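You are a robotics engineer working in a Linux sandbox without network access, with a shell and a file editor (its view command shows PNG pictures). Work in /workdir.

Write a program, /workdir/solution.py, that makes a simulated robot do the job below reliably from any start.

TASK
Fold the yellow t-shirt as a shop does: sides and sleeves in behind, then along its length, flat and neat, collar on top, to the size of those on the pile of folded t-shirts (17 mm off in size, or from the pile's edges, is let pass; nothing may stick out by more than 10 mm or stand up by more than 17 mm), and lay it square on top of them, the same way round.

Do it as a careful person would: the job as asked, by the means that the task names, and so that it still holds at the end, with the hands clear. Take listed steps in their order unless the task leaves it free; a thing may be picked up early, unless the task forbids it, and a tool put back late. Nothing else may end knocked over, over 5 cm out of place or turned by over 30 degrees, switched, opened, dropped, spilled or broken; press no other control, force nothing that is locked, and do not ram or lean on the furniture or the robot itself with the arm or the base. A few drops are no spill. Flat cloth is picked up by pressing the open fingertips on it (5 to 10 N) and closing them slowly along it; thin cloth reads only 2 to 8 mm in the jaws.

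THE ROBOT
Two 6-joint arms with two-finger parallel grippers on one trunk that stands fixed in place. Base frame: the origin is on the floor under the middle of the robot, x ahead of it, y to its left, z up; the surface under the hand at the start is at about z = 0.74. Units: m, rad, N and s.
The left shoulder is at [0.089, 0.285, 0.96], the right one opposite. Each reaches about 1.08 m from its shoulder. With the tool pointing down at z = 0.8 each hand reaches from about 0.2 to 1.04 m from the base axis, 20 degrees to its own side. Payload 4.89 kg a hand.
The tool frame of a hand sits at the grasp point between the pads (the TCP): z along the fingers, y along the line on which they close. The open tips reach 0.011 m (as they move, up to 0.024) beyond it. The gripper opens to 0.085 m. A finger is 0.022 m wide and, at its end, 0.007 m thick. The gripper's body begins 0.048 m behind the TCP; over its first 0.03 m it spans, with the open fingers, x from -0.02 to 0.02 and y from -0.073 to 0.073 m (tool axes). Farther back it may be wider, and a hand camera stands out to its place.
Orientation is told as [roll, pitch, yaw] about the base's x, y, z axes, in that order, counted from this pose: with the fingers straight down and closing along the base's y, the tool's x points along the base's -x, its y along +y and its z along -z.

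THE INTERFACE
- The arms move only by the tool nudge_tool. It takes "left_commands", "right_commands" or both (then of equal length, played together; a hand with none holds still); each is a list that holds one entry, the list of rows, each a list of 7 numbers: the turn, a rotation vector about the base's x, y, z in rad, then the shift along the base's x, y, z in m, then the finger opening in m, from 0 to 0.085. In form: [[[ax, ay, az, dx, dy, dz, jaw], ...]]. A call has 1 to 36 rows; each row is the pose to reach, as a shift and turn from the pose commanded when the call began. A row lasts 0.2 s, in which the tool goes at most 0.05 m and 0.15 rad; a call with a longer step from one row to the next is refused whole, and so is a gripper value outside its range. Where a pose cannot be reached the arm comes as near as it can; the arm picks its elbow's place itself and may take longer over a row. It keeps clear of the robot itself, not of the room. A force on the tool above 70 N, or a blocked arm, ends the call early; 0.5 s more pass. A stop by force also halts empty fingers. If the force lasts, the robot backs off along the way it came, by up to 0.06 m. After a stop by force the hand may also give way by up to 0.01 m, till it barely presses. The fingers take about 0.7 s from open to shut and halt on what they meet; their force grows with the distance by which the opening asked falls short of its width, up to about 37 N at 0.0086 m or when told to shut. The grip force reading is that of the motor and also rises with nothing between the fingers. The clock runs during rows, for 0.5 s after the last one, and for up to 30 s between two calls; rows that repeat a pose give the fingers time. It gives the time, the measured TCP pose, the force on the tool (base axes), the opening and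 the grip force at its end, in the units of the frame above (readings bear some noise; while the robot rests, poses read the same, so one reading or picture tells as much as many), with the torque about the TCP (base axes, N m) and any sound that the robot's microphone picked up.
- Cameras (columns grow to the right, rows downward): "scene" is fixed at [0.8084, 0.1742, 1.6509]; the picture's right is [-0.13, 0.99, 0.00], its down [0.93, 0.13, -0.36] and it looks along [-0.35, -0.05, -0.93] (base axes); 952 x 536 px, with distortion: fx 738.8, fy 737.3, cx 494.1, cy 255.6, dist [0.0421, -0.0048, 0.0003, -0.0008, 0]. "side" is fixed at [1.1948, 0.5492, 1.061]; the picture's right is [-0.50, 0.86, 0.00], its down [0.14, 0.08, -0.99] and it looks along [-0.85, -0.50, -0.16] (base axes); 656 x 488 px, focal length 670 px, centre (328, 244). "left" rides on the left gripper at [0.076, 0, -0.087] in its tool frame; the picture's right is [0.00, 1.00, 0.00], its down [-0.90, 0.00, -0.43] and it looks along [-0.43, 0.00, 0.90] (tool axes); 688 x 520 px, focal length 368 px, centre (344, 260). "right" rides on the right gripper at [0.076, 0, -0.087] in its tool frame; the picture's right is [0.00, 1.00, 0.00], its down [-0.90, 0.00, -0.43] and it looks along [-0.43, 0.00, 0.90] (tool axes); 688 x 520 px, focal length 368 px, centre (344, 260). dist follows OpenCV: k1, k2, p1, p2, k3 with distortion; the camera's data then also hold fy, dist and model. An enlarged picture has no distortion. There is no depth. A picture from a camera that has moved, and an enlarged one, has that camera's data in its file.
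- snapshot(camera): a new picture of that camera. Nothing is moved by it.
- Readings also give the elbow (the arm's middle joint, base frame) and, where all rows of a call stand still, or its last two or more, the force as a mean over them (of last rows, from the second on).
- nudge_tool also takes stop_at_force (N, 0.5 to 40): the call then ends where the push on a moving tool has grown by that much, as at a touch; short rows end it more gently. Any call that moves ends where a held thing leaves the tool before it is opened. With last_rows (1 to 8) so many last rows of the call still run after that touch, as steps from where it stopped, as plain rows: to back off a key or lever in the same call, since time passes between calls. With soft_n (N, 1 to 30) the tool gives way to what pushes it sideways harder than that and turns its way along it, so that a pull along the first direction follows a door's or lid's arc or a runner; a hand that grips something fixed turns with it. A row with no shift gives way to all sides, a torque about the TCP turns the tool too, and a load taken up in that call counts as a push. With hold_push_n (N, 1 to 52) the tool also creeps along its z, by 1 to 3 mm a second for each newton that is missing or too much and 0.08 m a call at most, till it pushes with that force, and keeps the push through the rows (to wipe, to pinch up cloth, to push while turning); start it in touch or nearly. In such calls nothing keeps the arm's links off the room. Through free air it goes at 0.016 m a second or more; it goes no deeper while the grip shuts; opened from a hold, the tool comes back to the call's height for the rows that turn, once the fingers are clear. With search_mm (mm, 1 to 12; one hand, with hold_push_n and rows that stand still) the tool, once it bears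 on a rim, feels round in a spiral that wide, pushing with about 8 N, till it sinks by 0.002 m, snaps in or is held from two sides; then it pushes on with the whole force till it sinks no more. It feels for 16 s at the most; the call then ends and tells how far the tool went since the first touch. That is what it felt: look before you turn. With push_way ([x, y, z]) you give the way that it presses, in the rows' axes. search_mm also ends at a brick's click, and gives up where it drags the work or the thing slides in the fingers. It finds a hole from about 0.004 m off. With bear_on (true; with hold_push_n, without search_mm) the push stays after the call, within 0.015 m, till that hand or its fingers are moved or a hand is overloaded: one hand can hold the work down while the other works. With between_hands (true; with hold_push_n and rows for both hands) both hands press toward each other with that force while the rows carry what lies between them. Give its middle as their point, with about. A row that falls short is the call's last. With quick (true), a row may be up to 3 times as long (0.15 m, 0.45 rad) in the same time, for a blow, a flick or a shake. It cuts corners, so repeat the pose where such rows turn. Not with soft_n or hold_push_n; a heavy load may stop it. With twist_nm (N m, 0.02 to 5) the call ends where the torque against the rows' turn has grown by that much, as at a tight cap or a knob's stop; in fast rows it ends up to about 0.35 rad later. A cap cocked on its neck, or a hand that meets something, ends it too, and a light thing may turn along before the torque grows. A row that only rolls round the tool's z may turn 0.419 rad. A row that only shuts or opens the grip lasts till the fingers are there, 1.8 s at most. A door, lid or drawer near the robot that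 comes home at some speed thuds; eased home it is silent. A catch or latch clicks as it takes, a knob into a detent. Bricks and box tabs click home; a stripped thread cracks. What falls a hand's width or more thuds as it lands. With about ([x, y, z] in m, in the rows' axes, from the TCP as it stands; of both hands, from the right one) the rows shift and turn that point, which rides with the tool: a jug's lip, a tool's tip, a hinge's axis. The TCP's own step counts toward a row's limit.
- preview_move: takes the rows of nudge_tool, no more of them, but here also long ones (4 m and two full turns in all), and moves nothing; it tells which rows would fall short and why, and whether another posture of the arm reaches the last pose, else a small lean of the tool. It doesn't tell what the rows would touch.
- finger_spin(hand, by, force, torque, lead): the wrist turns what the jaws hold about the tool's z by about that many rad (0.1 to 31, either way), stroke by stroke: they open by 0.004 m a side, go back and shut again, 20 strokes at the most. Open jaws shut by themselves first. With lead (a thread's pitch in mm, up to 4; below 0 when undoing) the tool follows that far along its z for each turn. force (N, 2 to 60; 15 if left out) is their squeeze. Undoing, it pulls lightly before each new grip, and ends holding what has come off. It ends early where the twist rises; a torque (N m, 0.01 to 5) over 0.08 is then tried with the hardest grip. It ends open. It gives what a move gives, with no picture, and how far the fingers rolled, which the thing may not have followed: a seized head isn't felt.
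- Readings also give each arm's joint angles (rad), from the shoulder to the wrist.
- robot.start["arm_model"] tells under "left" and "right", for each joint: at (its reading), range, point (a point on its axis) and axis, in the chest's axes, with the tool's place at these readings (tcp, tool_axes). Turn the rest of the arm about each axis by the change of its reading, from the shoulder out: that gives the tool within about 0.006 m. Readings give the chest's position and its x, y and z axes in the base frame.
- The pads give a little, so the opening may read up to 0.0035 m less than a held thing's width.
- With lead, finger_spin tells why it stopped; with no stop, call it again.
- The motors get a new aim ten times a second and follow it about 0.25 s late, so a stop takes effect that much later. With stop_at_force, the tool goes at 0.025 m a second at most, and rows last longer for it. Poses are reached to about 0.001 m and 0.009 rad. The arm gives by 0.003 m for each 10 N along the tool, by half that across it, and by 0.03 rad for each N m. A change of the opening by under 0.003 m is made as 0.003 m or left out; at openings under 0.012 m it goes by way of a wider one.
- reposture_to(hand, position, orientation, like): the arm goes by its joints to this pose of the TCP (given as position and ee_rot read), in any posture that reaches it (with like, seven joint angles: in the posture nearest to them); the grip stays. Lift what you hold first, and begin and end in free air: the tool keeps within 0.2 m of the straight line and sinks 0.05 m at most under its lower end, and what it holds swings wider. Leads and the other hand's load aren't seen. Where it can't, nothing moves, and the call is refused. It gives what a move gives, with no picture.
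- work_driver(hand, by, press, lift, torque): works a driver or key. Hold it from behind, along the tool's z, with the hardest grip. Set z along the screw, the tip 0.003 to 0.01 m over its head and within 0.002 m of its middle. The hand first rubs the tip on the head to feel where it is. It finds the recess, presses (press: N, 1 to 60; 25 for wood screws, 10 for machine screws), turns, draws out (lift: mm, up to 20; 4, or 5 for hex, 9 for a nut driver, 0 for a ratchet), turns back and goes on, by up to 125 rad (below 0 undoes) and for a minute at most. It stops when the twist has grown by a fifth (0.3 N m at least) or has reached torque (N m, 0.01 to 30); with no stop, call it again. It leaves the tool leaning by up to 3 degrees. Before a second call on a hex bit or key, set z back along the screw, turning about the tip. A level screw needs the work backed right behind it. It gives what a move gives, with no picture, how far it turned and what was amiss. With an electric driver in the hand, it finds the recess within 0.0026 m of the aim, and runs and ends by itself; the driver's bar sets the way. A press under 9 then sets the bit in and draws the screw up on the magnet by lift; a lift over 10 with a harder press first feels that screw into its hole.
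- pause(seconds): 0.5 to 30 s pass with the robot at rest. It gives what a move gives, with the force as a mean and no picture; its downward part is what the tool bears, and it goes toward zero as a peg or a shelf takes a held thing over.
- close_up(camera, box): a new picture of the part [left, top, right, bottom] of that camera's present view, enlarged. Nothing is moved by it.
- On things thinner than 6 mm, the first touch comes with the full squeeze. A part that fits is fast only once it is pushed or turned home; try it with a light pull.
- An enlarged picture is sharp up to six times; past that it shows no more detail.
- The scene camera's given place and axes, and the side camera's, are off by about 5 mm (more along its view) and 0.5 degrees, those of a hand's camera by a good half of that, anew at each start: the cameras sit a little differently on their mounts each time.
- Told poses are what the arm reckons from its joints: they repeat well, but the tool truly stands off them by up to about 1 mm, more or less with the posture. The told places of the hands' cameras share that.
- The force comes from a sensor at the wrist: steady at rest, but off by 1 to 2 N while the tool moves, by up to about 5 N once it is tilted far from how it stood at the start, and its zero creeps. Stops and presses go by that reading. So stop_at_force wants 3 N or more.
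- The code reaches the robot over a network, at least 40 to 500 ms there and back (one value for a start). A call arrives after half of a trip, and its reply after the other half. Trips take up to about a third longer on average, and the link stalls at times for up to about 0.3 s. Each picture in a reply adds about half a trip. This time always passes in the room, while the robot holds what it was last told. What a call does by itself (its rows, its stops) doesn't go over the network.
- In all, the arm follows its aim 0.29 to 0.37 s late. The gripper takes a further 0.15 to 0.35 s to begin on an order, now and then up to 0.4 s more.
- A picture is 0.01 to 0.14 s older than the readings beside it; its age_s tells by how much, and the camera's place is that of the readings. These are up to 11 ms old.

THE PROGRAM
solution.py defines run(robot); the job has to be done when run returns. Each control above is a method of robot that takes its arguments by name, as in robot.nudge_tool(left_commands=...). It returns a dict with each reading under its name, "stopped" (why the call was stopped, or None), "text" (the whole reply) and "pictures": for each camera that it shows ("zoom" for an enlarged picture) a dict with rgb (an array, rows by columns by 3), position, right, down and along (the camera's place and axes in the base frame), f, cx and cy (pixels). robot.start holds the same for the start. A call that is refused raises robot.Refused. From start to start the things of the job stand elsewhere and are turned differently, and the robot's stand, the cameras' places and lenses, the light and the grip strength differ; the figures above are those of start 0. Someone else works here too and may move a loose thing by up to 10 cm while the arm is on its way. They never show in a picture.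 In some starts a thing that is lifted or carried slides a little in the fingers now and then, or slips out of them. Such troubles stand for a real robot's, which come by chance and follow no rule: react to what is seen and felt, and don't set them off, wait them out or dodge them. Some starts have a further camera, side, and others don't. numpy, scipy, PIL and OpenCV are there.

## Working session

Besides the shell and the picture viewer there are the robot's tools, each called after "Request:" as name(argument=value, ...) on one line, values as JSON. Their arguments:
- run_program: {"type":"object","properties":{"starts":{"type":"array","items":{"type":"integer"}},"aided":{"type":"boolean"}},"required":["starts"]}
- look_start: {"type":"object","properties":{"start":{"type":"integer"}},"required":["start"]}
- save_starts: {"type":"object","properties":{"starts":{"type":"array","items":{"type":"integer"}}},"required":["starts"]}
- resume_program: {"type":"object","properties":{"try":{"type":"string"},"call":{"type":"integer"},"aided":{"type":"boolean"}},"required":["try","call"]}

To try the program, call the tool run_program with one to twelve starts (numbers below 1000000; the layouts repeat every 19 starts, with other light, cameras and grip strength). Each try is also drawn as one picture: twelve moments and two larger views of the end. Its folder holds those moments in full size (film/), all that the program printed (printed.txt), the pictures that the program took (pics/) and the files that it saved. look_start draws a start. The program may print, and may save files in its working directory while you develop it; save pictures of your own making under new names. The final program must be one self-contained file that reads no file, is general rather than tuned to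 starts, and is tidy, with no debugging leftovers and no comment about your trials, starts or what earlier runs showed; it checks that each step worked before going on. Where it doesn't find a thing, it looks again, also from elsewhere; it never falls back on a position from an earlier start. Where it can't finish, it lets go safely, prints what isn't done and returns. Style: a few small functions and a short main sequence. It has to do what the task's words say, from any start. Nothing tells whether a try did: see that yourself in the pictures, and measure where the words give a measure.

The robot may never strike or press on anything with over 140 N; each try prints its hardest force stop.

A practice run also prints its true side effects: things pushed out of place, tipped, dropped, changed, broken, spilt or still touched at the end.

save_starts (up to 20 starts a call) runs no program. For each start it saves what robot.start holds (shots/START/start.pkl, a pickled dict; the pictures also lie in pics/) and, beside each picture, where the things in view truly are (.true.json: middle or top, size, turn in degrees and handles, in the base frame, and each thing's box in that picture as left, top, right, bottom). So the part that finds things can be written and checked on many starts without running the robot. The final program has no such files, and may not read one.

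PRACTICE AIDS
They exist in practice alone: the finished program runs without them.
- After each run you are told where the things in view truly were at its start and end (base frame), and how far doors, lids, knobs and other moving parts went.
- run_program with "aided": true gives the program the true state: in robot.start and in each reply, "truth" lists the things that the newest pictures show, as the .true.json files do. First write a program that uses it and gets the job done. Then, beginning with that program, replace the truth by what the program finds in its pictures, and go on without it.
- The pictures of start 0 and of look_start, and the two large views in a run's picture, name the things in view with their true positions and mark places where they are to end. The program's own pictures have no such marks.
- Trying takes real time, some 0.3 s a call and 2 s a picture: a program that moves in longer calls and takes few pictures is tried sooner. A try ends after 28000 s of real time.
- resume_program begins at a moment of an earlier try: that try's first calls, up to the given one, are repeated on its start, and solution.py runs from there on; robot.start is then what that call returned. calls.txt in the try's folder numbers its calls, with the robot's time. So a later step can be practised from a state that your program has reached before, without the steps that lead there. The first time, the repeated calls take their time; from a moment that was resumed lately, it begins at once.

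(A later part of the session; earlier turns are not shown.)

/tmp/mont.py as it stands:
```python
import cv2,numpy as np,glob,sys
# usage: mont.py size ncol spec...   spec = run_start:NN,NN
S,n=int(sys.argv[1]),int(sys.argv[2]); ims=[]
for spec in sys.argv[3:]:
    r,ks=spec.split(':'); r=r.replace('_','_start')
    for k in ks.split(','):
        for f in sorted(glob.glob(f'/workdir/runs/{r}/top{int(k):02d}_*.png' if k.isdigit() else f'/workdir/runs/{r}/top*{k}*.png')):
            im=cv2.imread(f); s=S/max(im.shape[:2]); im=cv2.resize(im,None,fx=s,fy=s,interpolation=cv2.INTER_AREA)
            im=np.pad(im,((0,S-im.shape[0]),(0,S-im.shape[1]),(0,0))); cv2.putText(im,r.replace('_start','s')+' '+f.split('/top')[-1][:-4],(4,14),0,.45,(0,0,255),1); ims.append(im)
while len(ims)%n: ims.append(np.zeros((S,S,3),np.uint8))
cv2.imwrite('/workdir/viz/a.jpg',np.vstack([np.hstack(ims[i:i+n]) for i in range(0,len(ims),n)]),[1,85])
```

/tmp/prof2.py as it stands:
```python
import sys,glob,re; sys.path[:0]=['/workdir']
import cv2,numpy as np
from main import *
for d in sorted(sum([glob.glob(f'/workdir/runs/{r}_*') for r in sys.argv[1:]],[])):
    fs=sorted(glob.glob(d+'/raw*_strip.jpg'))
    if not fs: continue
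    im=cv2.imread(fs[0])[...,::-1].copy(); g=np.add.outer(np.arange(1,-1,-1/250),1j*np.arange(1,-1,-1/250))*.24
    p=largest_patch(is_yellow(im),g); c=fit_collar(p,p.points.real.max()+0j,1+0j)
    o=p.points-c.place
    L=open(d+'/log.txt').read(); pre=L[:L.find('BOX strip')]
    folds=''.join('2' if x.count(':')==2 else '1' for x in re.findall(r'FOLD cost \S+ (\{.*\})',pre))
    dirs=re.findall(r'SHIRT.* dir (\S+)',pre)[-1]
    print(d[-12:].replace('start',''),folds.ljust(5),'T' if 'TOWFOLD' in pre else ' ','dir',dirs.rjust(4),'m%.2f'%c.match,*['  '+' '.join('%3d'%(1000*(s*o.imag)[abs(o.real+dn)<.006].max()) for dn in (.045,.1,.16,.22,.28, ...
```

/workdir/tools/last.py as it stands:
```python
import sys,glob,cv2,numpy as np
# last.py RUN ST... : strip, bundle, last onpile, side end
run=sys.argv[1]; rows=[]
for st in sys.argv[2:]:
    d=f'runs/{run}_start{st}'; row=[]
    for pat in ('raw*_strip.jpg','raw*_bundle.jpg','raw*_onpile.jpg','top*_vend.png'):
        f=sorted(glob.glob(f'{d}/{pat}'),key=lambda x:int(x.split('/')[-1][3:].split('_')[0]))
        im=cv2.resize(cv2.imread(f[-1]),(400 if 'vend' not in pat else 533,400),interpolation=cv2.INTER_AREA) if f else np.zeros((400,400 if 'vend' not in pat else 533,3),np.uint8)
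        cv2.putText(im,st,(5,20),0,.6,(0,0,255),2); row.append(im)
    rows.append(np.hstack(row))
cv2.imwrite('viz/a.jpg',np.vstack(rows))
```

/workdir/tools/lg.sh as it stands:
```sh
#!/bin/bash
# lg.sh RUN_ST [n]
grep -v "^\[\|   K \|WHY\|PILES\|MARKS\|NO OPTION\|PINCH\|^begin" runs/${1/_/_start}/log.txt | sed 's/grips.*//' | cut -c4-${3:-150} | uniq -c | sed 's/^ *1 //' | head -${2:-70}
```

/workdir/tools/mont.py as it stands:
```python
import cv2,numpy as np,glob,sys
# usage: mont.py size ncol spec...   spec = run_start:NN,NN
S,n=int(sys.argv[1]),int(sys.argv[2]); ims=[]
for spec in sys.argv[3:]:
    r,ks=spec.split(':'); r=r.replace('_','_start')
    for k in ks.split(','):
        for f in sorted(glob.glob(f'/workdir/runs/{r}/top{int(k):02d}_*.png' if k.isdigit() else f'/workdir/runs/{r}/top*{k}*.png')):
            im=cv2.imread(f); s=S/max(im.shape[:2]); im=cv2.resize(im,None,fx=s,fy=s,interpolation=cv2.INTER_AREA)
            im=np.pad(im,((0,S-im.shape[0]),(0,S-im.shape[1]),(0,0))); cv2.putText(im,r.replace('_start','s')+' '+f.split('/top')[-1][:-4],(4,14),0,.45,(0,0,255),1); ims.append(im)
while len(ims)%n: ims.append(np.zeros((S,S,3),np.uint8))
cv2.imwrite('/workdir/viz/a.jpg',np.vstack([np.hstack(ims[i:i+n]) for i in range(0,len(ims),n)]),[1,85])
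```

```bash
cd /workdir; for s in 119 122 123; do echo == $s; tools/lg.sh 052_$s 70 140 | grep -vE "RELIEF|PILE \(|BOX lined|TABLE"; done; python3 /tmp/prof2.py 052; python3 tools/last.py 052 119 132 111 
```

```text
== 119
SHIRT area 0.035 up False score 97 uneven 13.77 collar 0.55 at (0.416+0.254j) dir 75
PLAN cost 1.54 end (0.5+0.27j) forward 5 
SHIRT area 0.105 up True score 226 uneven 7.25 collar 0.69 at (0.425+0.267j) dir 142
PLAN cost 13.23 end (0.44+0.29j) forward 10 
SHORT  arm can: row 16 (row 16: the arm would meet the other arm; short by 0.007 m and 0.017 rad) right_position: [0.-0.1.153] right_ee_r
SHIRT area 0.139 up False score 278 uneven 0.94 collar 0.79 at (0.322+0.27j) dir 15
SHIFTS now ((0.322+0.27j), 15, 16.0) of 136 [((0.316+0.141j), 15, 5.0), ((0.315+0.122j), 8, 5.0), ((0.315+0.121j), 15, 5.5)]
TOWFOLD to (0.316+0.141j) turn -0
FOLD cost 3.6 {'r': 0.13, 'l': 0.5}
SHIRT area 0.100 up False score 182 uneven 3.98 collar 0.48 at (0.306+0.131j) dir 13
FOLD cost 0.0 {'r': 0.39}
SHIRT area 0.075 up False score 109 uneven 6.46 collar 0.51 at (0.298+0.141j) dir 10
FOLD cost 0.2 {'r': 0.56}
SHIRT area 0.070 up False score 103 uneven 7.02 collar 0.53 at (0.308+0.136j) dir 9
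BOX strip 0.426 x 0.172 out 15 extent [-0.219 -0.097  0.089] top 0.770 local (0.305+0.136j)
FOLD cost 5.7 {'l': 0.31, 'r': -0.05}
BOX bundle 0.216 x 0.184 out 5 extent [-0.113 -0.095  0.093] top 0.776 local (0.133+0.107j)
DEPOT [0.694+0.188j 0.557+0.466j] 0.31
SLIDE [0.15+0.11j 0.56+0.45j] 1.46 4 {'right': 'lean 0.00'}
TOW from (314-2j) turn -0.4
BOX onpile 0.221 x 0.182 out 6 extent [-0.115 -0.095  0.094] top 0.815 local (0.697+0.18j)
RESULT off (-8.1-0.3j) turn -1.9 misfit 16 square True up 6 []
TRUE middle,neck on blue [-19.+4.j  88.-6.j] blue [0.92, -0.391] 153.0
SLIDE [0.7+0.17j 0.7+0.18j] 0.0 4 {'right': 'lean 0.00'}
BOX onpile 0.225 x 0.182 out 5 extent [-0.117 -0.095  0.094] top 0.817 local (0.695+0.185j)
RESULT off (-3-0.3j) turn -2.2 misfit 9 square True up 9 []
TRUE middle,neck on blue [-17.+4.j  90.-5.j] blue [0.92, -0.391] 153.0
BOX onpile 0.225 x 0.183 out 5 extent [-0.117 -0.095  0.095] top 0.816 local (0.695+0.185j)
RESULT off (-3.1+0.1j) turn -2.5 misfit 10 square True up 6 []
TRUE middle,neck on blue [-17.+4.j  90.-5.j] blue [0.92, -0.391] 153.0
STACKED []
== 122
SHIRT area 0.035 up False score 96 uneven 13.77 collar 0.57 at (0.365+0.261j) dir 55
PLAN cost 2.68 end (0.48+0.25j) forward -10 
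SHORT he arm can: row 1 (row 1: the arm would meet the other arm; short by 0.021 m and 0.07 rad) right_position: [0.-0.1.1441] right_ee_r
NOROOM lay_out<spread<make_bundle ({'left': {'span': 0.804, 'roll': 2.23, 'wall': 0.463, 'table': -0.021}, 'right': {'span': 0.792, 'roll
PRINT Setback: no room for a move
SHIRT area 0.052 up False score 123 uneven 13.77 collar 0.57 at (0.151+0.324j) dir 154
PLAN cost 1.80 end (0.42+0.25j) forward 15 
SHIRT area 0.120 up False score 183 uneven 2.01 collar 0.32 at (0.323+0.249j) dir 88
SHIRT area 0.120 up False score 182 uneven 1.98 collar 0.29 at (0.323+0.25j) dir 88
SHIRT area 0.120 up False score 182 uneven 2.01 collar 0.32 at (0.323+0.25j) dir 88
PLAN cost 0.67 end (0.44+0.27j) forward 0 
SHIRT area 0.107 up False score 137 uneven 3.34 collar 0.00 at (0.325+0.289j) dir 71
PLAN cost 1.24 end (0.42+0.27j) forward 5 
SHIRT area 0.093 up False score 215 uneven 9.03 collar 0.84 at (0.354+0.267j) dir 147
PLAN cost 11.78 end (0.44+0.27j) forward 0 
SHIRT area 0.144 up True score 325 uneven 0.74 collar 0.93 at (0.316+0.269j) dir -2
PLAN cost 11.68 end (0.12+0.27j) forward 170 
SHIRT area 0.146 up False score 304 uneven 1.07 collar 0.92 at (0.233+0.254j) dir 169
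SHIFTS now ((0.233+0.254j), 169, 16.0) of 200 [((0.248+0.125j), 169, 0.6), ((0.246+0.145j), 169, 0.6), ((0.244+0.165j), 169, 0.9)]
TOWFOLD to (0.248+0.125j) turn -0
FOLD cost 3.4 {'l': -0.11, 'r': 0.6}
SHIRT area 0.109 up False score 212 uneven 3.12 collar 0.79 at (0.258+0.108j) dir 169
FOLD cost 0.0 {'r': 0.29}
SHIRT area 0.074 up False score 105 uneven 6.64 collar 0.70 at (0.276+0.104j) dir 169
FOLD cost 0.0 {'r': 0.58}
SHIRT area 0.069 up False score 98 uneven 7.09 collar 0.72 at (0.267+0.098j) dir 169
PRINT Setback: the sides do not lie folded in
SHAKEOUT
SHIRT area 0.023 up False score 84 uneven 13.77 collar 0.21 at (0.264+0.211j) dir -96
SLIDE [0.26+0.21j 0.26+0.28j] 0.0 4 {'right': 'lean 0.00'}
SHIRT area 0.023 up False score 88 uneven 13.77 collar 0.67 at (0.26+0.277j) dir -119
PLAN cost 3.52 end (0.4+0.25j) forward 15 
PRINT Setback: a hand fell short of its aim
SHIRT area 0.023 up False score 88 uneven 13.77 collar 0.63 at (0.261+0.278j) dir -123
SLIDE [0.26+0.28j 0.22+0.22j] 0.52 4 {'right': 'lean 0.00'}
SHIRT area 0.023 up False score 92 uneven 13.77 collar 0.63 at (0.223+0.218j) dir -152
PLAN cost 4.13 end (0.42+0.23j) forward 15 
PRINT Setback: stopped in row 5 (left hand): the held thing left the tool; the commanded pose is now the measured one
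NOROOM put_down<recovering<spread ({'left': {'span': 0.794, 'roll': 0.48, 'wall': 0.519, 'table': 0.05}, 'right': {'span': 0.323, 'roll':
SHIRT area 0.027 up False score 104 uneven 13.77 collar 0.69 at (0.206+0.218j) dir -135
PLAN cost 5.23 end (0.42+0.25j) forward 10 
SHIRT area 0.089 up True score 198 uneven 8.37 collar 0.88 at (0.364+0.191j) dir -123
PLAN cost 13.34 end (0.42+0.27j) forward 5 
E CAP
== 123
SHIRT area 0.035 up False score 100 uneven 13.77 collar 0.57 at (0.373+0.274j) dir 89
SLIDE [0.37+0.27j 0.22+0.22j] 0.0 4 {'right': 'lean 0.00'}
SHIRT area 0.036 up False score 107 uneven 13.77 collar 0.53 at (0.22+0.223j) dir 85
PLAN cost 10.74 end (0.16+0.23j) forward -180 
SHIRT area 0.119 up False score 128 uneven 6.55 collar 0.48 at (0.316+0.243j) dir -143
PLAN cost 1.02 end (0.46+0.27j) forward 10 
SHIRT area 0.092 up False score 123 uneven 11.23 collar 0.00 at (0.382+0.276j) dir 77
PLAN cost 1.85 end (0.46+0.27j) forward 10 
SHIRT area 0.068 up False score 102 uneven 8.15 collar 0.00 at (0.38+0.271j) dir 146
PLAN cost 1.33 end (0.46+0.27j) forward 10 
SHIRT area 0.061 up False score 102 uneven 14.00 collar 0.56 at (0.398+0.306j) dir 13
PRINT Setback: the t-shirt does not come to lie flat
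SHAKEOUT
SHIRT area 0.020 up False score 78 uneven 13.77 collar 0.24 at (0.277+0.222j) dir 44
SLIDE [0.28+0.22j 0.26+0.28j] 0.0 4 {'right': 'lean 0.00'}
SHIRT area 0.020 up False score 77 uneven 13.77 collar 0.25 at (0.259+0.276j) dir 46
PLAN cost 8.45 end (0.44+0.23j) forward 10 
SHORT he arm can: row 3 (row 3: the arm would meet the other arm; short by 0.01 m and 0.0 rad) left joints allow a turn about the tool's 
SHIRT area 0.072 up True score 104 uneven 8.45 collar 0.55 at (0.351+0.174j) dir -118
PLAN cost 0.74 end (0.46+0.27j) forward 10 
SHIRT area 0.080 up True score 209 uneven 8.85 collar 0.88 at (0.451+0.256j) dir -121
PLAN cost 13.06 end (0.12+0.23j) forward 175 
SHIRT area 0.138 up False score 289 uneven 0.66 collar 0.95 at (0.238+0.199j) dir 174
SHIFTS now ((0.238+0.199j), 174, 13.6) of 195 [((0.281+0.12j), 174, 1.5), ((0.271+0.137j), 174, 1.6), ((0.228+0.11j), 178, 1.6)]
TOWFOLD to (0.281+0.12j) turn -0
FOLD cost 1.8 {'l': 0.06, 'r': 0.48}
SHIRT area 0.106 up False score 216 uneven 3.38 collar 0.88 at (0.289+0.118j) dir 175
FOLD cost 0.0 {'r': 0.27}
SHIRT area 0.078 up False score 135 uneven 6.20 collar 0.85 at (0.302+0.118j) dir 177
FOLD cost 0.0 {'r': 0.6}
E CAP
052_106 22      dir   29 m0.67    96  92  91  90  90  88  88    90  84  86  86  85  80  78
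052_111 22      dir   32 m0.44   103 102 102 101  99  97  94    93  92  89  88  82  77  70
052_119 211   T dir    9 m0.54    80  80  82  84  82  79  73   100  96  95  91  84  79  71
052_132 211   T dir    4 m0.72    76  83  76  73  70  65  68   105 102  98  98  94  90  85
```

View /workdir/viz/a.jpg

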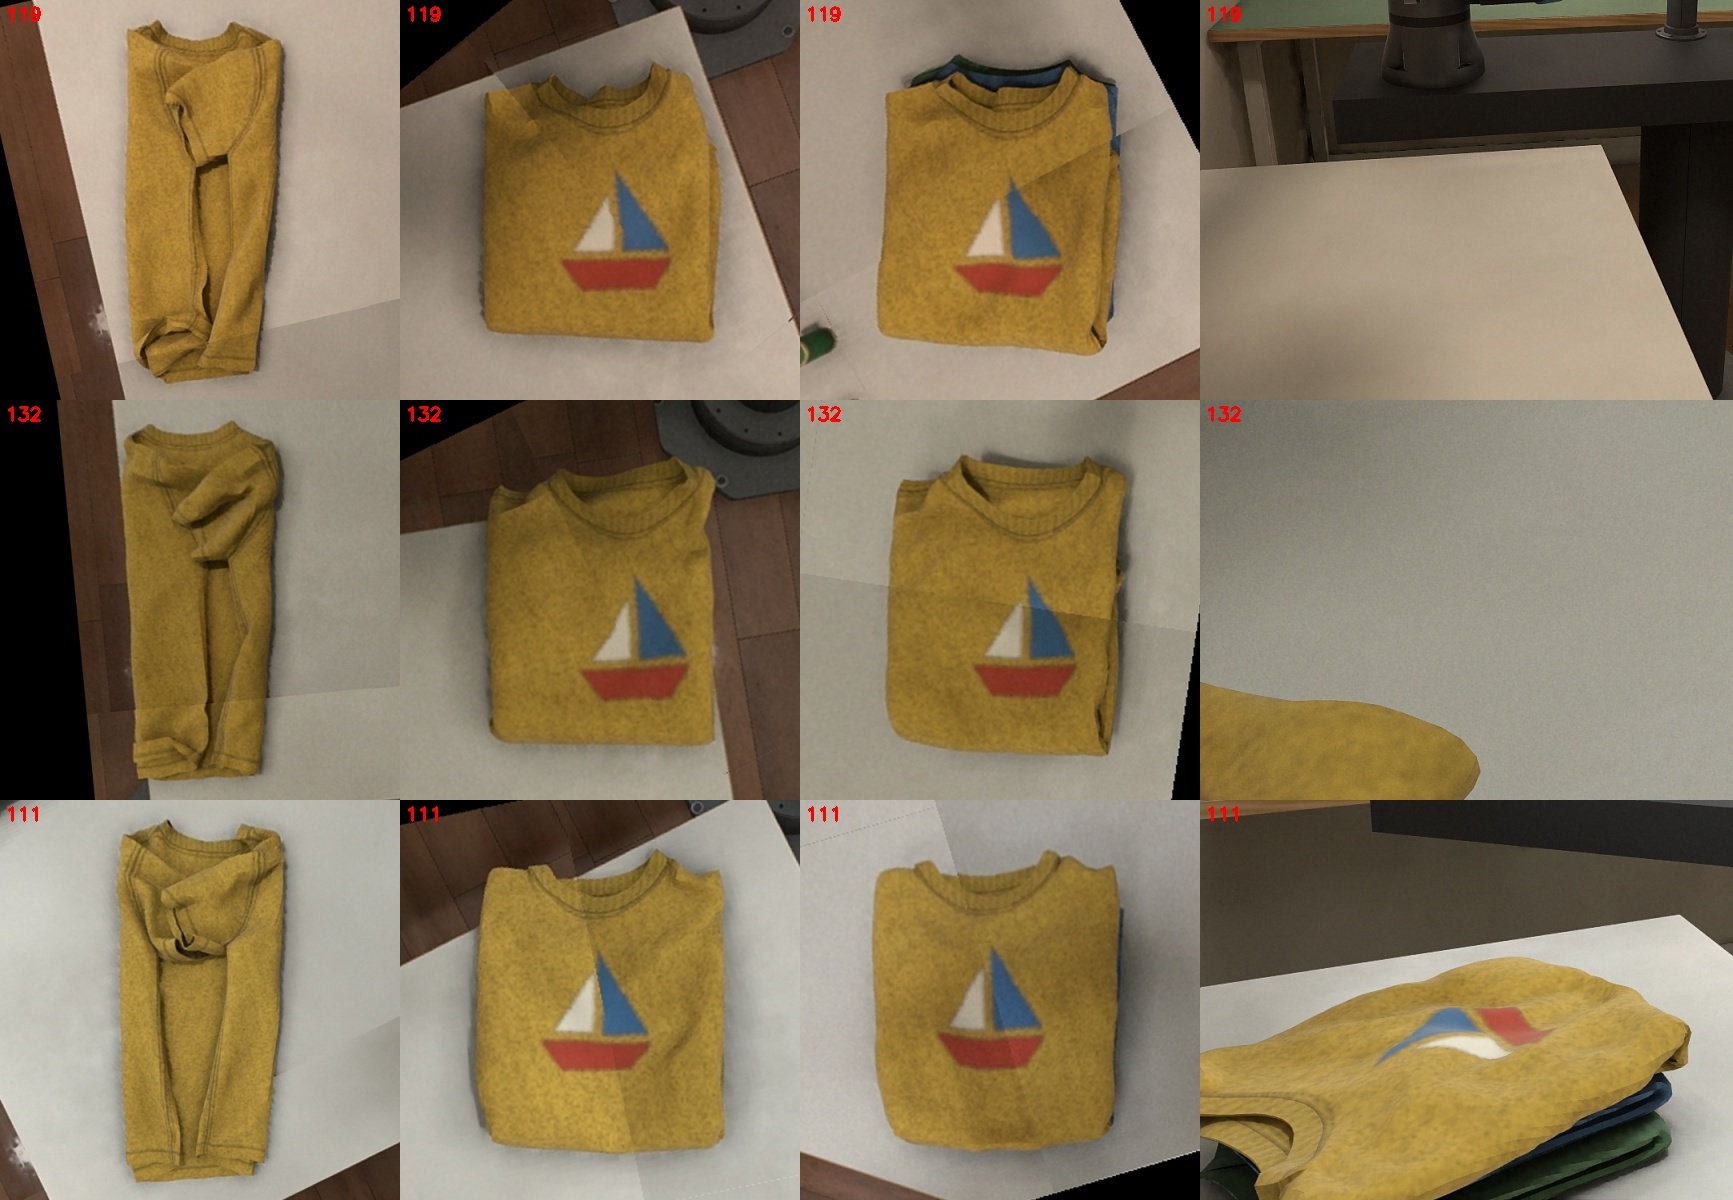

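```bash
cd /workdir; for s in 132 106 111; do echo == $s; tools/lg.sh 052_$s 90 120 | grep -vE "RELIEF|PILE \(|BOX lined|TABLE|TRUE|BOX onpile|SHIFTS"; done; python3 tools/mont.py 290 6 052_123:1,2,3,4,5,6,7,8,9,10,11,12 052_122:1,2,3,6,7,8,9,10,11,12,13,14
```

```text
== 132
SHIRT area 0.036 up False score 98 uneven 13.77 collar 0.55 at (0.426+0.16j) dir 66
PLAN cost 5.39 end (0.46+0.23j) forward 5 
SHIRT area 0.105 up True score 211 uneven 6.41 collar 0.89 at (0.382+0.216j) dir 138
PLAN cost 17.03 end (0.42+0.25j) forward 10 
SHIRT area 0.140 up False score 273 uneven 0.46 collar 0.94 at (0.284+0.229j) dir 19
TOWFOLD to (0.287+0.081j) turn -14
FOLD cost 3.0 {'r': 0.14, 'l': 0.35}
SHIRT area 0.101 up False score 216 uneven 3.88 collar 0.72 at (0.268+0.062j) dir 3
FOLD cost 0.0 {'r': 0.33}
SHIRT area 0.074 up False score 128 uneven 6.56 collar 0.71 at (0.257+0.072j) dir 4
FOLD cost 0.0 {'r': 0.54}
SHIRT area 0.070 up False score 117 uneven 6.97 collar 0.75 at (0.265+0.067j) dir 4
BOX strip 0.427 x 0.169 out 13 extent [-0.216 -0.094  0.096] top 0.780 local (0.263+0.068j)
FOLD cost 8.7 {'l': 0.35, 'r': -0.2}
BOX bundle 0.228 x 0.179 out 4 extent [-0.116 -0.092  0.091] top 0.779 local (0.084+0.064j)
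DEPOT [0.635+0.27j  0.368+0.511j] 0.27
SLIDE [0.1 +0.07j 0.37+0.5j ] 1.75 4 {'right': 'lean 0.00'}
SLIDE [0.36+0.5j  0.64+0.53j] -0.0 4 {'right': 'lean 0.12'}
TOW from (271+0j) turn 0.8
RESULT off (-5.4-12.7j) turn -5.2 misfit 29 square False up 12 []
SLIDE [0.62+0.25j 0.64+0.26j] 0.0 4 {'right': 'lean 0.00'}
RESULT off (-3.9-8j) turn -4.6 misfit 22 square True up 11 []
SLIDE [0.63+0.25j 0.64+0.26j] 0.0 4 {'right': 'lean 0.00'}
RESULT off (-1.5-3.8j) turn -3.7 misfit 15 square True up 12 []
RESULT off (-1.1-3.6j) turn -3.7 misfit 15 square True up 9 []
RESULT off (-1.9-3.4j) turn -3.3 misfit 14 square True up 9 []
STACKED []
== 106
SHIRT area 0.035 up False score 93 uneven 13.77 collar 0.53 at (0.323+0.25j) dir 64
PLAN cost 0.20 end (0.4+0.27j) forward 20 
SHIRT area 0.123 up False score 140 uneven 2.97 collar 0.48 at (0.263+0.197j) dir -157
PLAN cost 0.24 end (0.4+0.27j) forward 20 
SHIRT area 0.104 up False score 147 uneven 7.65 collar 0.00 at (0.398+0.225j) dir -51
PLAN cost 12.31 end (0.12+0.23j) forward -165 
SHIRT area 0.082 up True score 121 uneven 6.99 collar 0.51 at (0.255+0.295j) dir 98
PLAN cost 0.53 end (0.4+0.27j) forward 15 
PRINT Setback: stopped in row 13 (right hand): the held thing left the tool; the commanded pose is now the measured o
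SHIRT area 0.041 up False score 114 uneven 13.77 collar 0.54 at (0.123+0.117j) dir -116
PLAN cost 0.33 end (0.26+0.39j) forward 70 
SHIRT area 0.096 up True score 117 uneven 6.74 collar 0.28 at (0.251+0.249j) dir -77
PLAN cost 0.92 end (0.26+0.39j) forward 70 
SHIRT area 0.075 up True score 181 uneven 13.77 collar 0.50 at (0.268+0.409j) dir -127
PLAN cost 9.41 end (0.38+0.31j) forward 25 
SHIRT area 0.139 up False score 264 uneven 0.71 collar 0.63 at (0.262+0.263j) dir 25
FOLD cost 0.3 {'l': 0.21, 'r': 0.51}
SHIRT area 0.104 up False score 178 uneven 3.57 collar 0.66 at (0.26+0.266j) dir 25
PREVIEW can_follow<free_way<can_do right hand would fall short: row 21 (row 21: the arm would meet the other arm; sho
PREVIEW can_follow<free_way<can_do right hand would fall short: row 30 (row 30: the arm would meet the other arm; sho
PREVIEW can_follow<free_way<can_do left hand would fall short: row 30 (row 30: the arm would meet the other arm; shor
PREVIEW can_follow<free_way<can_do right hand would fall short: row 33 (row 33: the arm would meet the other arm; sho
PREVIEW can_follow<free_way<can_do left hand would fall short: row 33 (row 31: the arm would meet the other arm; shor
PREVIEW can_follow<free_way<can_do right hand would fall short: row 35 (row 35: the arm would meet the other arm; sho
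PREVIEW can_follow<free_way<can_do right hand would fall short: row 25 (row 25: the arm would meet the other arm; sho
PREVIEW can_follow<free_way<can_do right hand would fall short: row 34 (row 34: the arm would meet the other arm; sho
PREVIEW can_follow<free_way<can_do left hand would fall short: row 34 (row 34: the arm would meet the other arm; shor
PREVIEW can_follow<free_way<can_do right hand would fall short: row 36 (row 36: the arm would meet the other arm; sho
PREVIEW can_follow<free_way<can_do left hand would fall short: row 33 (row 32: the arm would meet the other arm; shor
PREVIEW can_follow<free_way<can_do right hand would fall short: row 36 (row 36: the arm would meet the other arm; sho
PREVIEW can_follow<free_way<can_do right hand would fall short: row 21 (row 20: the arm would meet the other arm; sho
PREVIEW can_follow<free_way<can_do right hand would fall short: row 30 (row 30: the arm would meet the other arm; sho
PREVIEW can_follow<free_way<can_do right hand would fall short: row 33 (row 33: the arm would meet the other arm; sho
PREVIEW can_follow<free_way<can_do right hand would fall short: row 35 (row 35: the arm would meet the other arm; sho
PREVIEW can_follow<free_way<can_do left hand would fall short: row 34 (row 32: the arm would meet the other arm; shor
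PREVIEW can_follow<free_way<can_do right hand would fall short: row 36 (row 35: the arm would meet the other arm; sho
PREVIEW can_follow<free_way<can_do left hand would fall short: row 25 (row 23: the arm would meet the other arm; shor
PREVIEW can_follow<free_way<can_do right hand would fall short: row 34 (row 34: the arm would meet the other arm; sho
      2 PREVIEW can_follow<free_way<can_do right hand would fall short: row 36 (row 36: the arm would meet the other arm; sho
PREVIEW can_follow<free_way<can_do left hand would fall short: row 36 (row 32: the arm would meet the other arm; shor
PREVIEW can_follow<free_way<can_do right hand would fall short: row 36 (row 35: the arm would meet the other arm; sho
FOLD cost 4.0 {'r': 0.12, 'l': 0.6}
SHIRT area 0.073 up False score 109 uneven 6.67 collar 0.65 at (0.257+0.257j) dir 29
BOX strip 0.432 x 0.177 out 8 extent [-0.223 -0.094  0.094] top 0.778 local (0.263+0.261j)
SLIDE [0.26+0.26j 0.26+0.2j ] 0.0 4 {'right': 'lean 0.00'}
FOLD cost 2.4 {'l': 0.6, 'r': 0.6}
BOX bundle 0.241 x 0.174 out 6 extent [-0.122 -0.088  0.093] top 0.783 local (0.082+0.149j)
PRINT Setback: the fold is not of the pile's size and forced
SHAKEOUT
SHIRT area 0.031 up True score 88 uneven 13.77 collar 0.27 at (0.265+0.221j) dir -120
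PLAN cost 0.13 end (0.4+0.27j) forward 20 
SHIRT area 0.026 up False score 84 uneven 13.77 collar 0.27 at (0.373+0.289j) dir 163
PLAN cost 0.05 end (0.4+0.27j) forward 20 
E CAP
== 111
SHIRT area 0.035 up False score 100 uneven 13.77 collar 0.53 at (0.349+0.178j) dir 88
PLAN cost 0.17 end (0.4+0.27j) forward 20 
SHIRT area 0.101 up True score 220 uneven 7.40 collar 0.80 at (0.327+0.239j) dir 155
PLAN cost 10.08 end (0.38+0.31j) forward 25 
SHIRT area 0.138 up False score 253 uneven 0.84 collar 0.49 at (0.257+0.259j) dir 27
FOLD cost 0.6 {'l': -0.02, 'r': 0.59}
SHIRT area 0.109 up False score 171 uneven 3.11 collar 0.58 at (0.254+0.266j) dir 25
PREVIEW can_follow<free_way<can_do left hand would fall short: row 21 (row 21: the arm would meet the other arm; shor
PREVIEW can_follow<free_way<can_do right hand would fall short: row 29 (row 29: the arm would meet the other arm; sho
PREVIEW can_follow<free_way<can_do left hand would fall short: row 29 (row 28: the arm would meet the other arm; shor
PREVIEW can_follow<free_way<can_do left hand would fall short: row 34 (row 34: the arm would meet the other arm; shor
PREVIEW can_follow<free_way<can_do left hand would fall short: row 36 (row 31: the arm would meet the other arm; shor
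PREVIEW can_follow<free_way<can_do right hand would fall short: row 34 (row 34: the arm would meet the other arm; sho
PREVIEW can_follow<free_way<can_do left hand would fall short: row 26 (row 26: the arm would meet the other arm; shor
PREVIEW can_follow<free_way<can_do right hand would fall short: row 34 (row 34: the arm would meet the other arm; sho
PREVIEW can_follow<free_way<can_do left hand would fall short: row 34 (row 33: the arm would meet the other arm; shor
PREVIEW can_follow<free_way<can_do left hand would fall short: row 36 (row 36: the arm would meet the other arm; shor
PREVIEW can_follow<free_way<can_do left hand would fall short: row 34 (row 31: the arm would meet the other arm; shor
PREVIEW can_follow<free_way<can_do right hand would fall short: row 36 (row 36: the arm would meet the other arm; sho
FOLD cost 3.1 {'r': 0.27, 'l': 0.59}
SHIRT area 0.076 up False score 97 uneven 6.36 collar 0.46 at (0.259+0.253j) dir 32
BOX strip 0.426 x 0.189 out 8 extent [-0.217 -0.1    0.099] top 0.783 local (0.258+0.254j)
FOLD cost 3.1 {'l': 0.6, 'r': 0.68}
BOX bundle 0.238 x 0.195 out 3 extent [-0.121 -0.099  0.099] top 0.782 local (0.099+0.182j)
DEPOT [0.316+0.26j  0.4  +0.558j] 0.31
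SLIDE [0.11+0.19j 0.4 +0.54j] 2.31 4 {'right': 'lean 0.44'}
SLIDE [0.64+0.17j 0.3 +0.27j] 0.0 16 {'left': 'lean 0.00'}
TOW from (307-9j) turn -2.1
RESULT off (-0.3+5j) turn 1.5 misfit 10 square True up 16 []
RESULT off (0.3+4.1j) turn 0.9 misfit 9 square True up 10 []
RESULT off (-0.2+3.6j) turn 1.2 misfit 8 square True up 9 []
RESULT off (0.2+3.1j) turn 1.1 misfit 8 square True up 9 []
RESULT off (0.4+3.4j) turn 0.6 misfit 8 square True up 9 []
SHOVEL [0.19+0.3j 0.54+0.2j]
RESULT off (-6.3+0.7j) turn 2.8 misfit 14 square True up 8 []
STACKED ['the t-shirt forced']
PRINT Setback: the t-shirt forced
SHAKEOUT
RESULT off (0.1+3.4j) turn 0.7 misfit 7 square True up 8 []
PRINT Not done: the pile is not to be seen
```

View /workdir/viz/a.jpg

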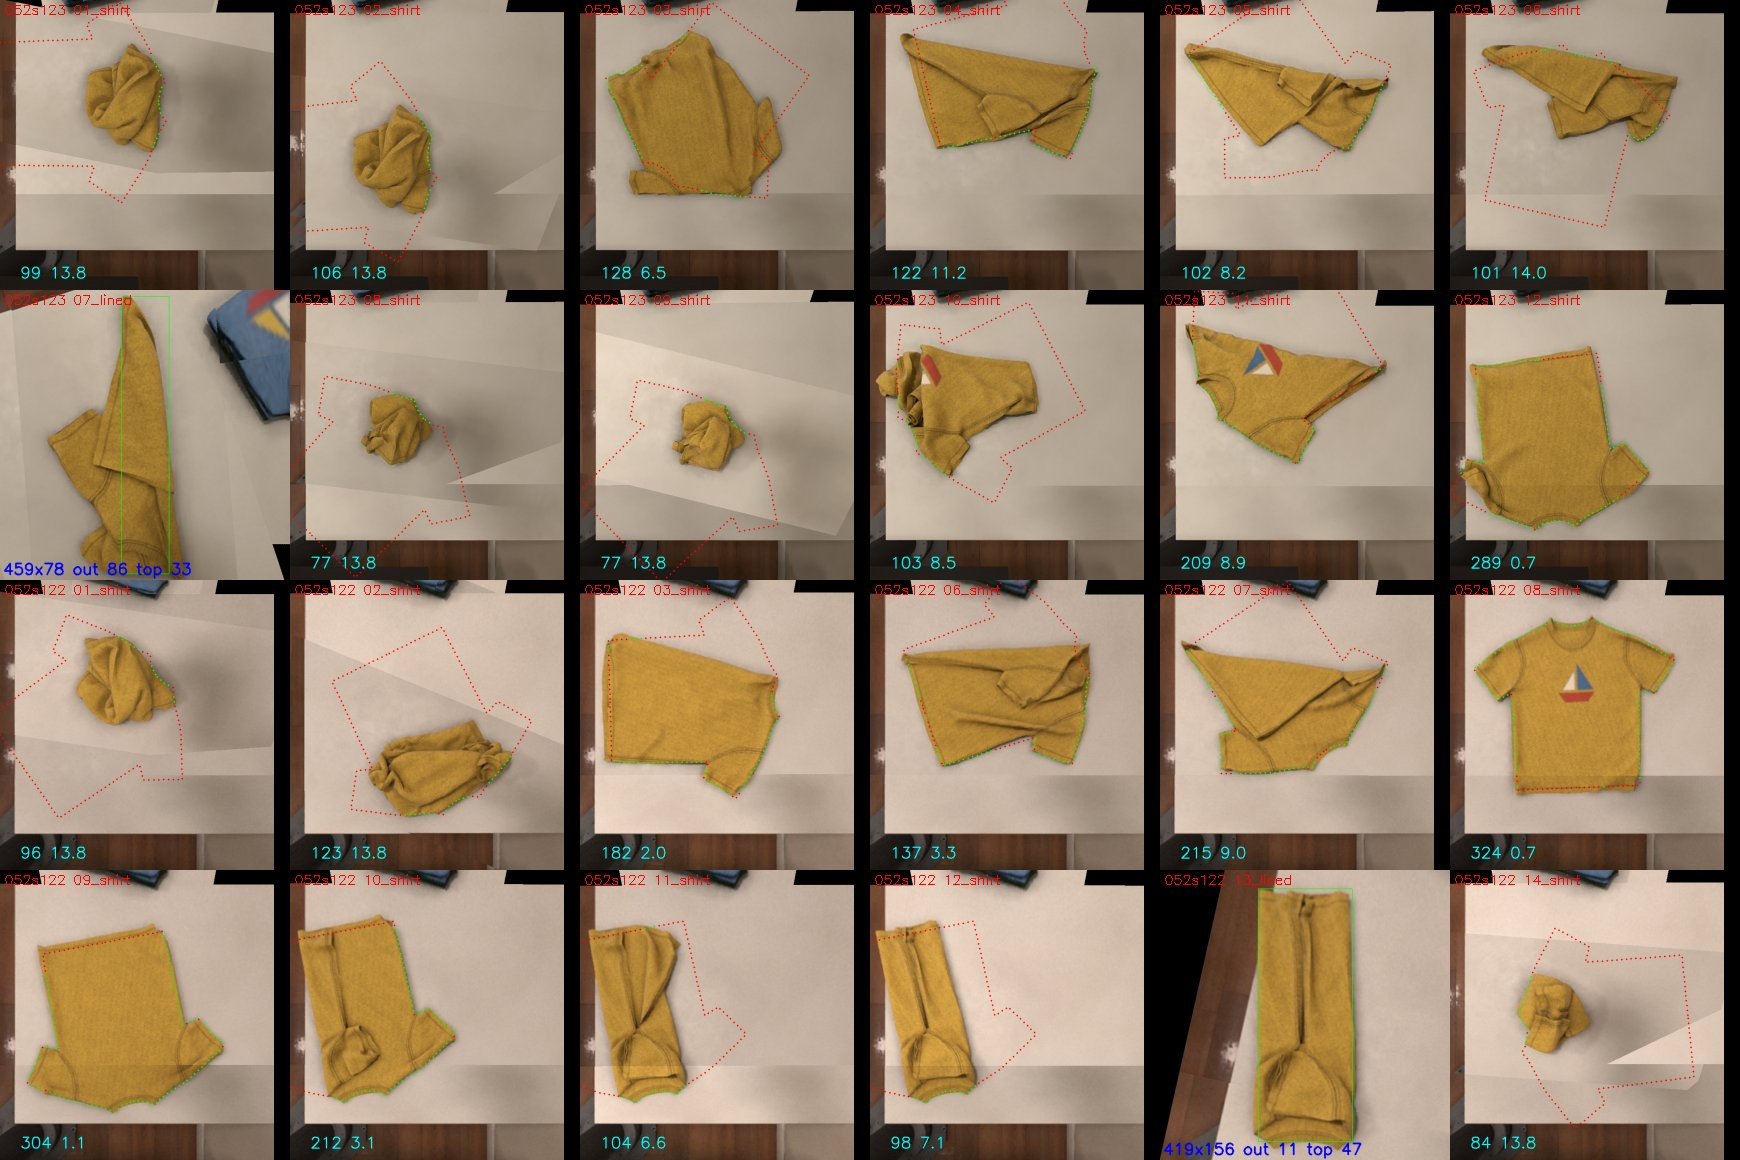

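```bash
cd /workdir; awk '/SHAKEOUT/{f=1} f' runs/052_start111/log.txt | grep -E "shake_out|put_down" | grep -vE "look_down|survey|preview" | cut -c1-170 | head -12; awk '/SHAKEOUT/{f=1} f' runs/052_start106/log.txt | grep -E "shake_out|put_down" | grep -vE "look_down|survey|preview" | cut -c1-170 | head -9; cat tools/times.py | head -30; python3 tools/times.py 052_119 2>&1 | tail -22; nproc; uptime
```

```text
[226 t=383.7 w=2413] travel<press<shake_out | l [0.9665, 0.2411, 0.8633] F[0.2, 0.8, -0.1] j0.0496 | r [0.4061, -0.6575, 1.0843] F[0.6, -0.1, 0.2] j0.0201 
[227 t=386.9 w=2435] press<shake_out<do_job | l [0.9676, 0.2414, 0.8138] F[-0.1, 0.3, 3.9] j0.0499 stopped in row 7 (left hand): the force on the tool changed by as much 
[228 t=388.8 w=2456] shake_out<do_job<go | l [0.9752, 0.218, 0.8157] F[-0.2, 0.6, 0.3] j0.0015 
[229 t=392.1 w=2467] shake_out<do_job<go | l [0.6812, -0.0572, 1.2226] F[-0.8, -0.1, -0.9] j0.0 
[230 t=393.6 w=2468] let_go<put_down<shake_out | l [0.6813, -0.0571, 1.223] F[-1.2, 0.0, 0.2] j0.0201 
[231 t=395.0 w=2470] let_go<put_down<shake_out | l [0.6776, -0.0539, 1.3109] F[0.0, -0.1, -0.4] j0.0201 
[192 t=386.1 w=2836] travel<press<shake_out | l [0.4622, -0.1517, 0.8211] F[-0.4, 0.3, 0.4] j0.05 | r [0.4067, -0.6575, 1.0849] F[0.8, 0.3, -0.2] j0.02 
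[193 t=389.5 w=2874] press<shake_out<do_job | l [0.4626, -0.1519, 0.7691] F[-0.6, -0.4, 3.2] j0.0504 stopped in row 7 (left hand): the force on the tool changed by as muc
[194 t=392.8 w=2904] shake_out<do_job<go | l [0.4413, -0.1653, 0.7735] F[0.0, 0.2, 3.5] j0.0084 
[195 t=396.2 w=2933] shake_out<do_job<go | l [0.676, -0.0507, 1.2236] F[-0.7, -1.1, -1.2] j0.0071 
[196 t=398.8 w=2953] put_down<shake_out<do_job | l [0.679, -0.0533, 0.8247] F[1.1, 0.1, 0.5] j0.0071 
[197 t=400.3 w=2965] let_go<put_down<shake_out | l [0.6789, -0.0532, 0.8247] F[0.8, 0.2, 0.3] j0.02 
[198 t=401.7 w=2977] let_go<put_down<shake_out | l [0.6786, -0.0533, 0.9145] F[-0.5, -0.3, -0.9] j0.02 
import sys,re,collections
for r in sys.argv[1:]:
    T=collections.Counter(); N=collections.Counter(); w0=0
    for l in open(f'/workdir/runs/{r.replace("_","_start")}/log.txt'):
        m=re.match(r'\[\d+ (?:t=\S+ )?w=(\d+)\] (preview \S+ )?(\S+)',l)
        if m:
            w=int(m[1]); k='preview' if m[2] else '<'.join(m[3].split('<')[:2]); T[k]+=w-w0; N[k]+=1; w0=w
    print(r,w0,[(k,v,N[k]) for k,v in T.most_common(12)])
052_119 2350 [('lay_out<spread', 449, 6), ('pinch<fold', 239, 8), ('fold<fold_side', 220, 3), ('let_go<fold', 193, 8), ('pinch<lay_out', 144, 4), ('slide<bring_onto', 136, 1), ('travel<survey', 135, 24), ('let_go<lay_out', 114, 4), ('preview', 104, 19), ('travel<look_down_on', 85, 21), ('fold<fold_or_move', 84, 1), ('let_go<tow', 73, 2)]
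2
 20:02:54 up 18:28,  0 users,  load average: 0.02, 0.09, 0.17
```

```bash
cd /workdir; grep -E "lay_out|SHORT|NOROOM" runs/052_start122/log.txt | head -9 | cut -c1-420;  grep -E "left the tool" -B3 runs/052_start106/log.txt | cut -c1-250 | head; grep -E "PINCH" runs/052_start{106,111,123}/log.txt | awk -F: '!s[$1]++' | cut -c1-150; python3 tools/mont.py 290 6 052_106:1,2,3,4,5,6,7,8,9,10,11,16,17,18,19 052_111:1,2
```

```text
[14 t=28.2 w=42] travel<pinch<lay_out | l [0.6179, -0.4015, 0.873] F[1.1, 0.3, -0.3] j0.0356 | r [0.6051, -0.6327, 0.8728] F[0.2, 0.0, 0.2] j0.0364 
[15 t=29.9 w=72] pinch<lay_out<spread | l [0.6181, -0.4017, 0.7677] F[1.5, 1.1, 5.0] j0.0356 | r [0.6055, -0.6331, 0.766] F[0.1, -0.1, 6.1] j0.0369 
[16 t=31.8 w=130] pinch<lay_out<spread | l [0.6153, -0.419, 0.7689] F[1.6, 2.3, 6.0] j0.002 | r [0.6115, -0.6182, 0.7681] F[-1.4, -2.0, 9.9] j0.0032 
[17 t=34.6 w=201] lay_out<spread<make_bundle | l [0.361, -0.4576, 1.1415] F[1.8, -0.6, -0.5] j0.002 | r [0.3997, -0.6614, 1.1438] F[0.0, -0.2, -0.7] j0.0032 
[18 t=36.2 w=240] lay_out<spread<make_bundle | l [0.3594, -0.4467, 1.1421] F[1.0, 0.2, -0.2] j0.002 | r [0.4029, -0.6833, 1.1441] F[-0.3, -0.1, -0.4] j0.0032 
   SHORT he arm can: row 1 (row 1: the arm would meet the other arm; short by 0.021 m and 0.07 rad) right_position: [0.-0.1.1441] right_ee_rot: [0.0.-0.052] right_force: [-0.-0.-0.4] right_ft_torque: [0.-0.0.0] right_gripper_width: 0
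   NOROOM lay_out<spread<make_bundle ({'left': {'span': 0.804, 'roll': 2.23, 'wall': 0.463, 'table': -0.021}, 'right': {'span': 0.792, 'roll': 0.85, 'wall': 0.177, 'table': 0.05}}, 0.067, [0, 12, 22]) from {'left': [0.36, -0.46, 0.38, -3.01, 0.13, -0.43, 0.0], 'right': [0.4, -0.68, 0.38, -0.05, -0.01, 0.08, 0.0]} now 0.032 to {'left': [0.75, -0.38, 0.01, -3.01, -0.53, -0.18, 0.0], 'right': [0.79, -0.61, 0.01, -0.05, 
[29 t=60.5 w=403] travel<pinch<lay_out | l [0.4279, -0.4093, 0.8735] F[0.1, -0.1, -0.5] j0.0348 | r [0.5499, -0.6579, 0.873] F[-0.4, 0.3, -0.3] j0.0344 
[30 t=62.3 w=422] pinch<lay_out<spread | l [0.4282, -0.4101, 0.767] F[-0.5, 0.5, 5.3] j0.0352 | r [0.5498, -0.6577, 0.765] F[-0.1, 0.0, 4.1] j0.0344 
[55 t=116.4 w=1097] travel<pinch<lay_out | l [0.5477, -0.0124, 0.8729] F[-0.4, 0.7, 0.7] j0.0351 | r [0.9264, -0.1112, 0.8743] F[-0.3, -0.3, 0.6] j0.0351 
[56 t=118.2 w=1116] pinch<lay_out<spread | l [0.548, -0.0125, 0.7645] F[0.3, 0.3, 2.9] j0.0356 | r [0.9278, -0.1107, 0.7679] F[0.1, -0.8, 7.4] j0.0356 
[57 t=120.2 w=1160] pinch<lay_out<spread | l [0.5557, -0.027, 0.7661] F[-0.8, 2.0, 5.1] j0.0032 | r [0.9112, -0.1086, 0.7696] F[2.5, 0.1, 7.4] j0.0008 
[58 t=123.7 w=1252] lay_out<spread<make_bundle | l [0.3854, -0.0288, 1.1451] F[0.0, 0.3, -0.4] j0.0028 | r [0.5652, -0.3409, 1.1435] F[1.4, -0.1, -0.4] j0.0 stopped in row 13 (right hand): the held thing left the tool; the commanded pose is now the m
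   PRINT Setback: stopped in row 13 (right hand): the held thing left the tool; the commanded pose is now the measured one
runs/052_start106/log.txt:   PINCH {'left': ((0.445+0.211j), 'lean 0.05'), 'right': ((0.233+0.349j), 'lean 0.05')}
runs/052_start111/log.txt:   PINCH {'left': ((0.41+0.094j), 'lean 0.05'), 'right': ((0.228+0.228j), 'lean 0.06')}
runs/052_start123/log.txt:   PINCH {'left': ((0.099+0.265j), 'lean 0.30'), 'right': ((0.35+0.232j), 'lean 0.05')}
```

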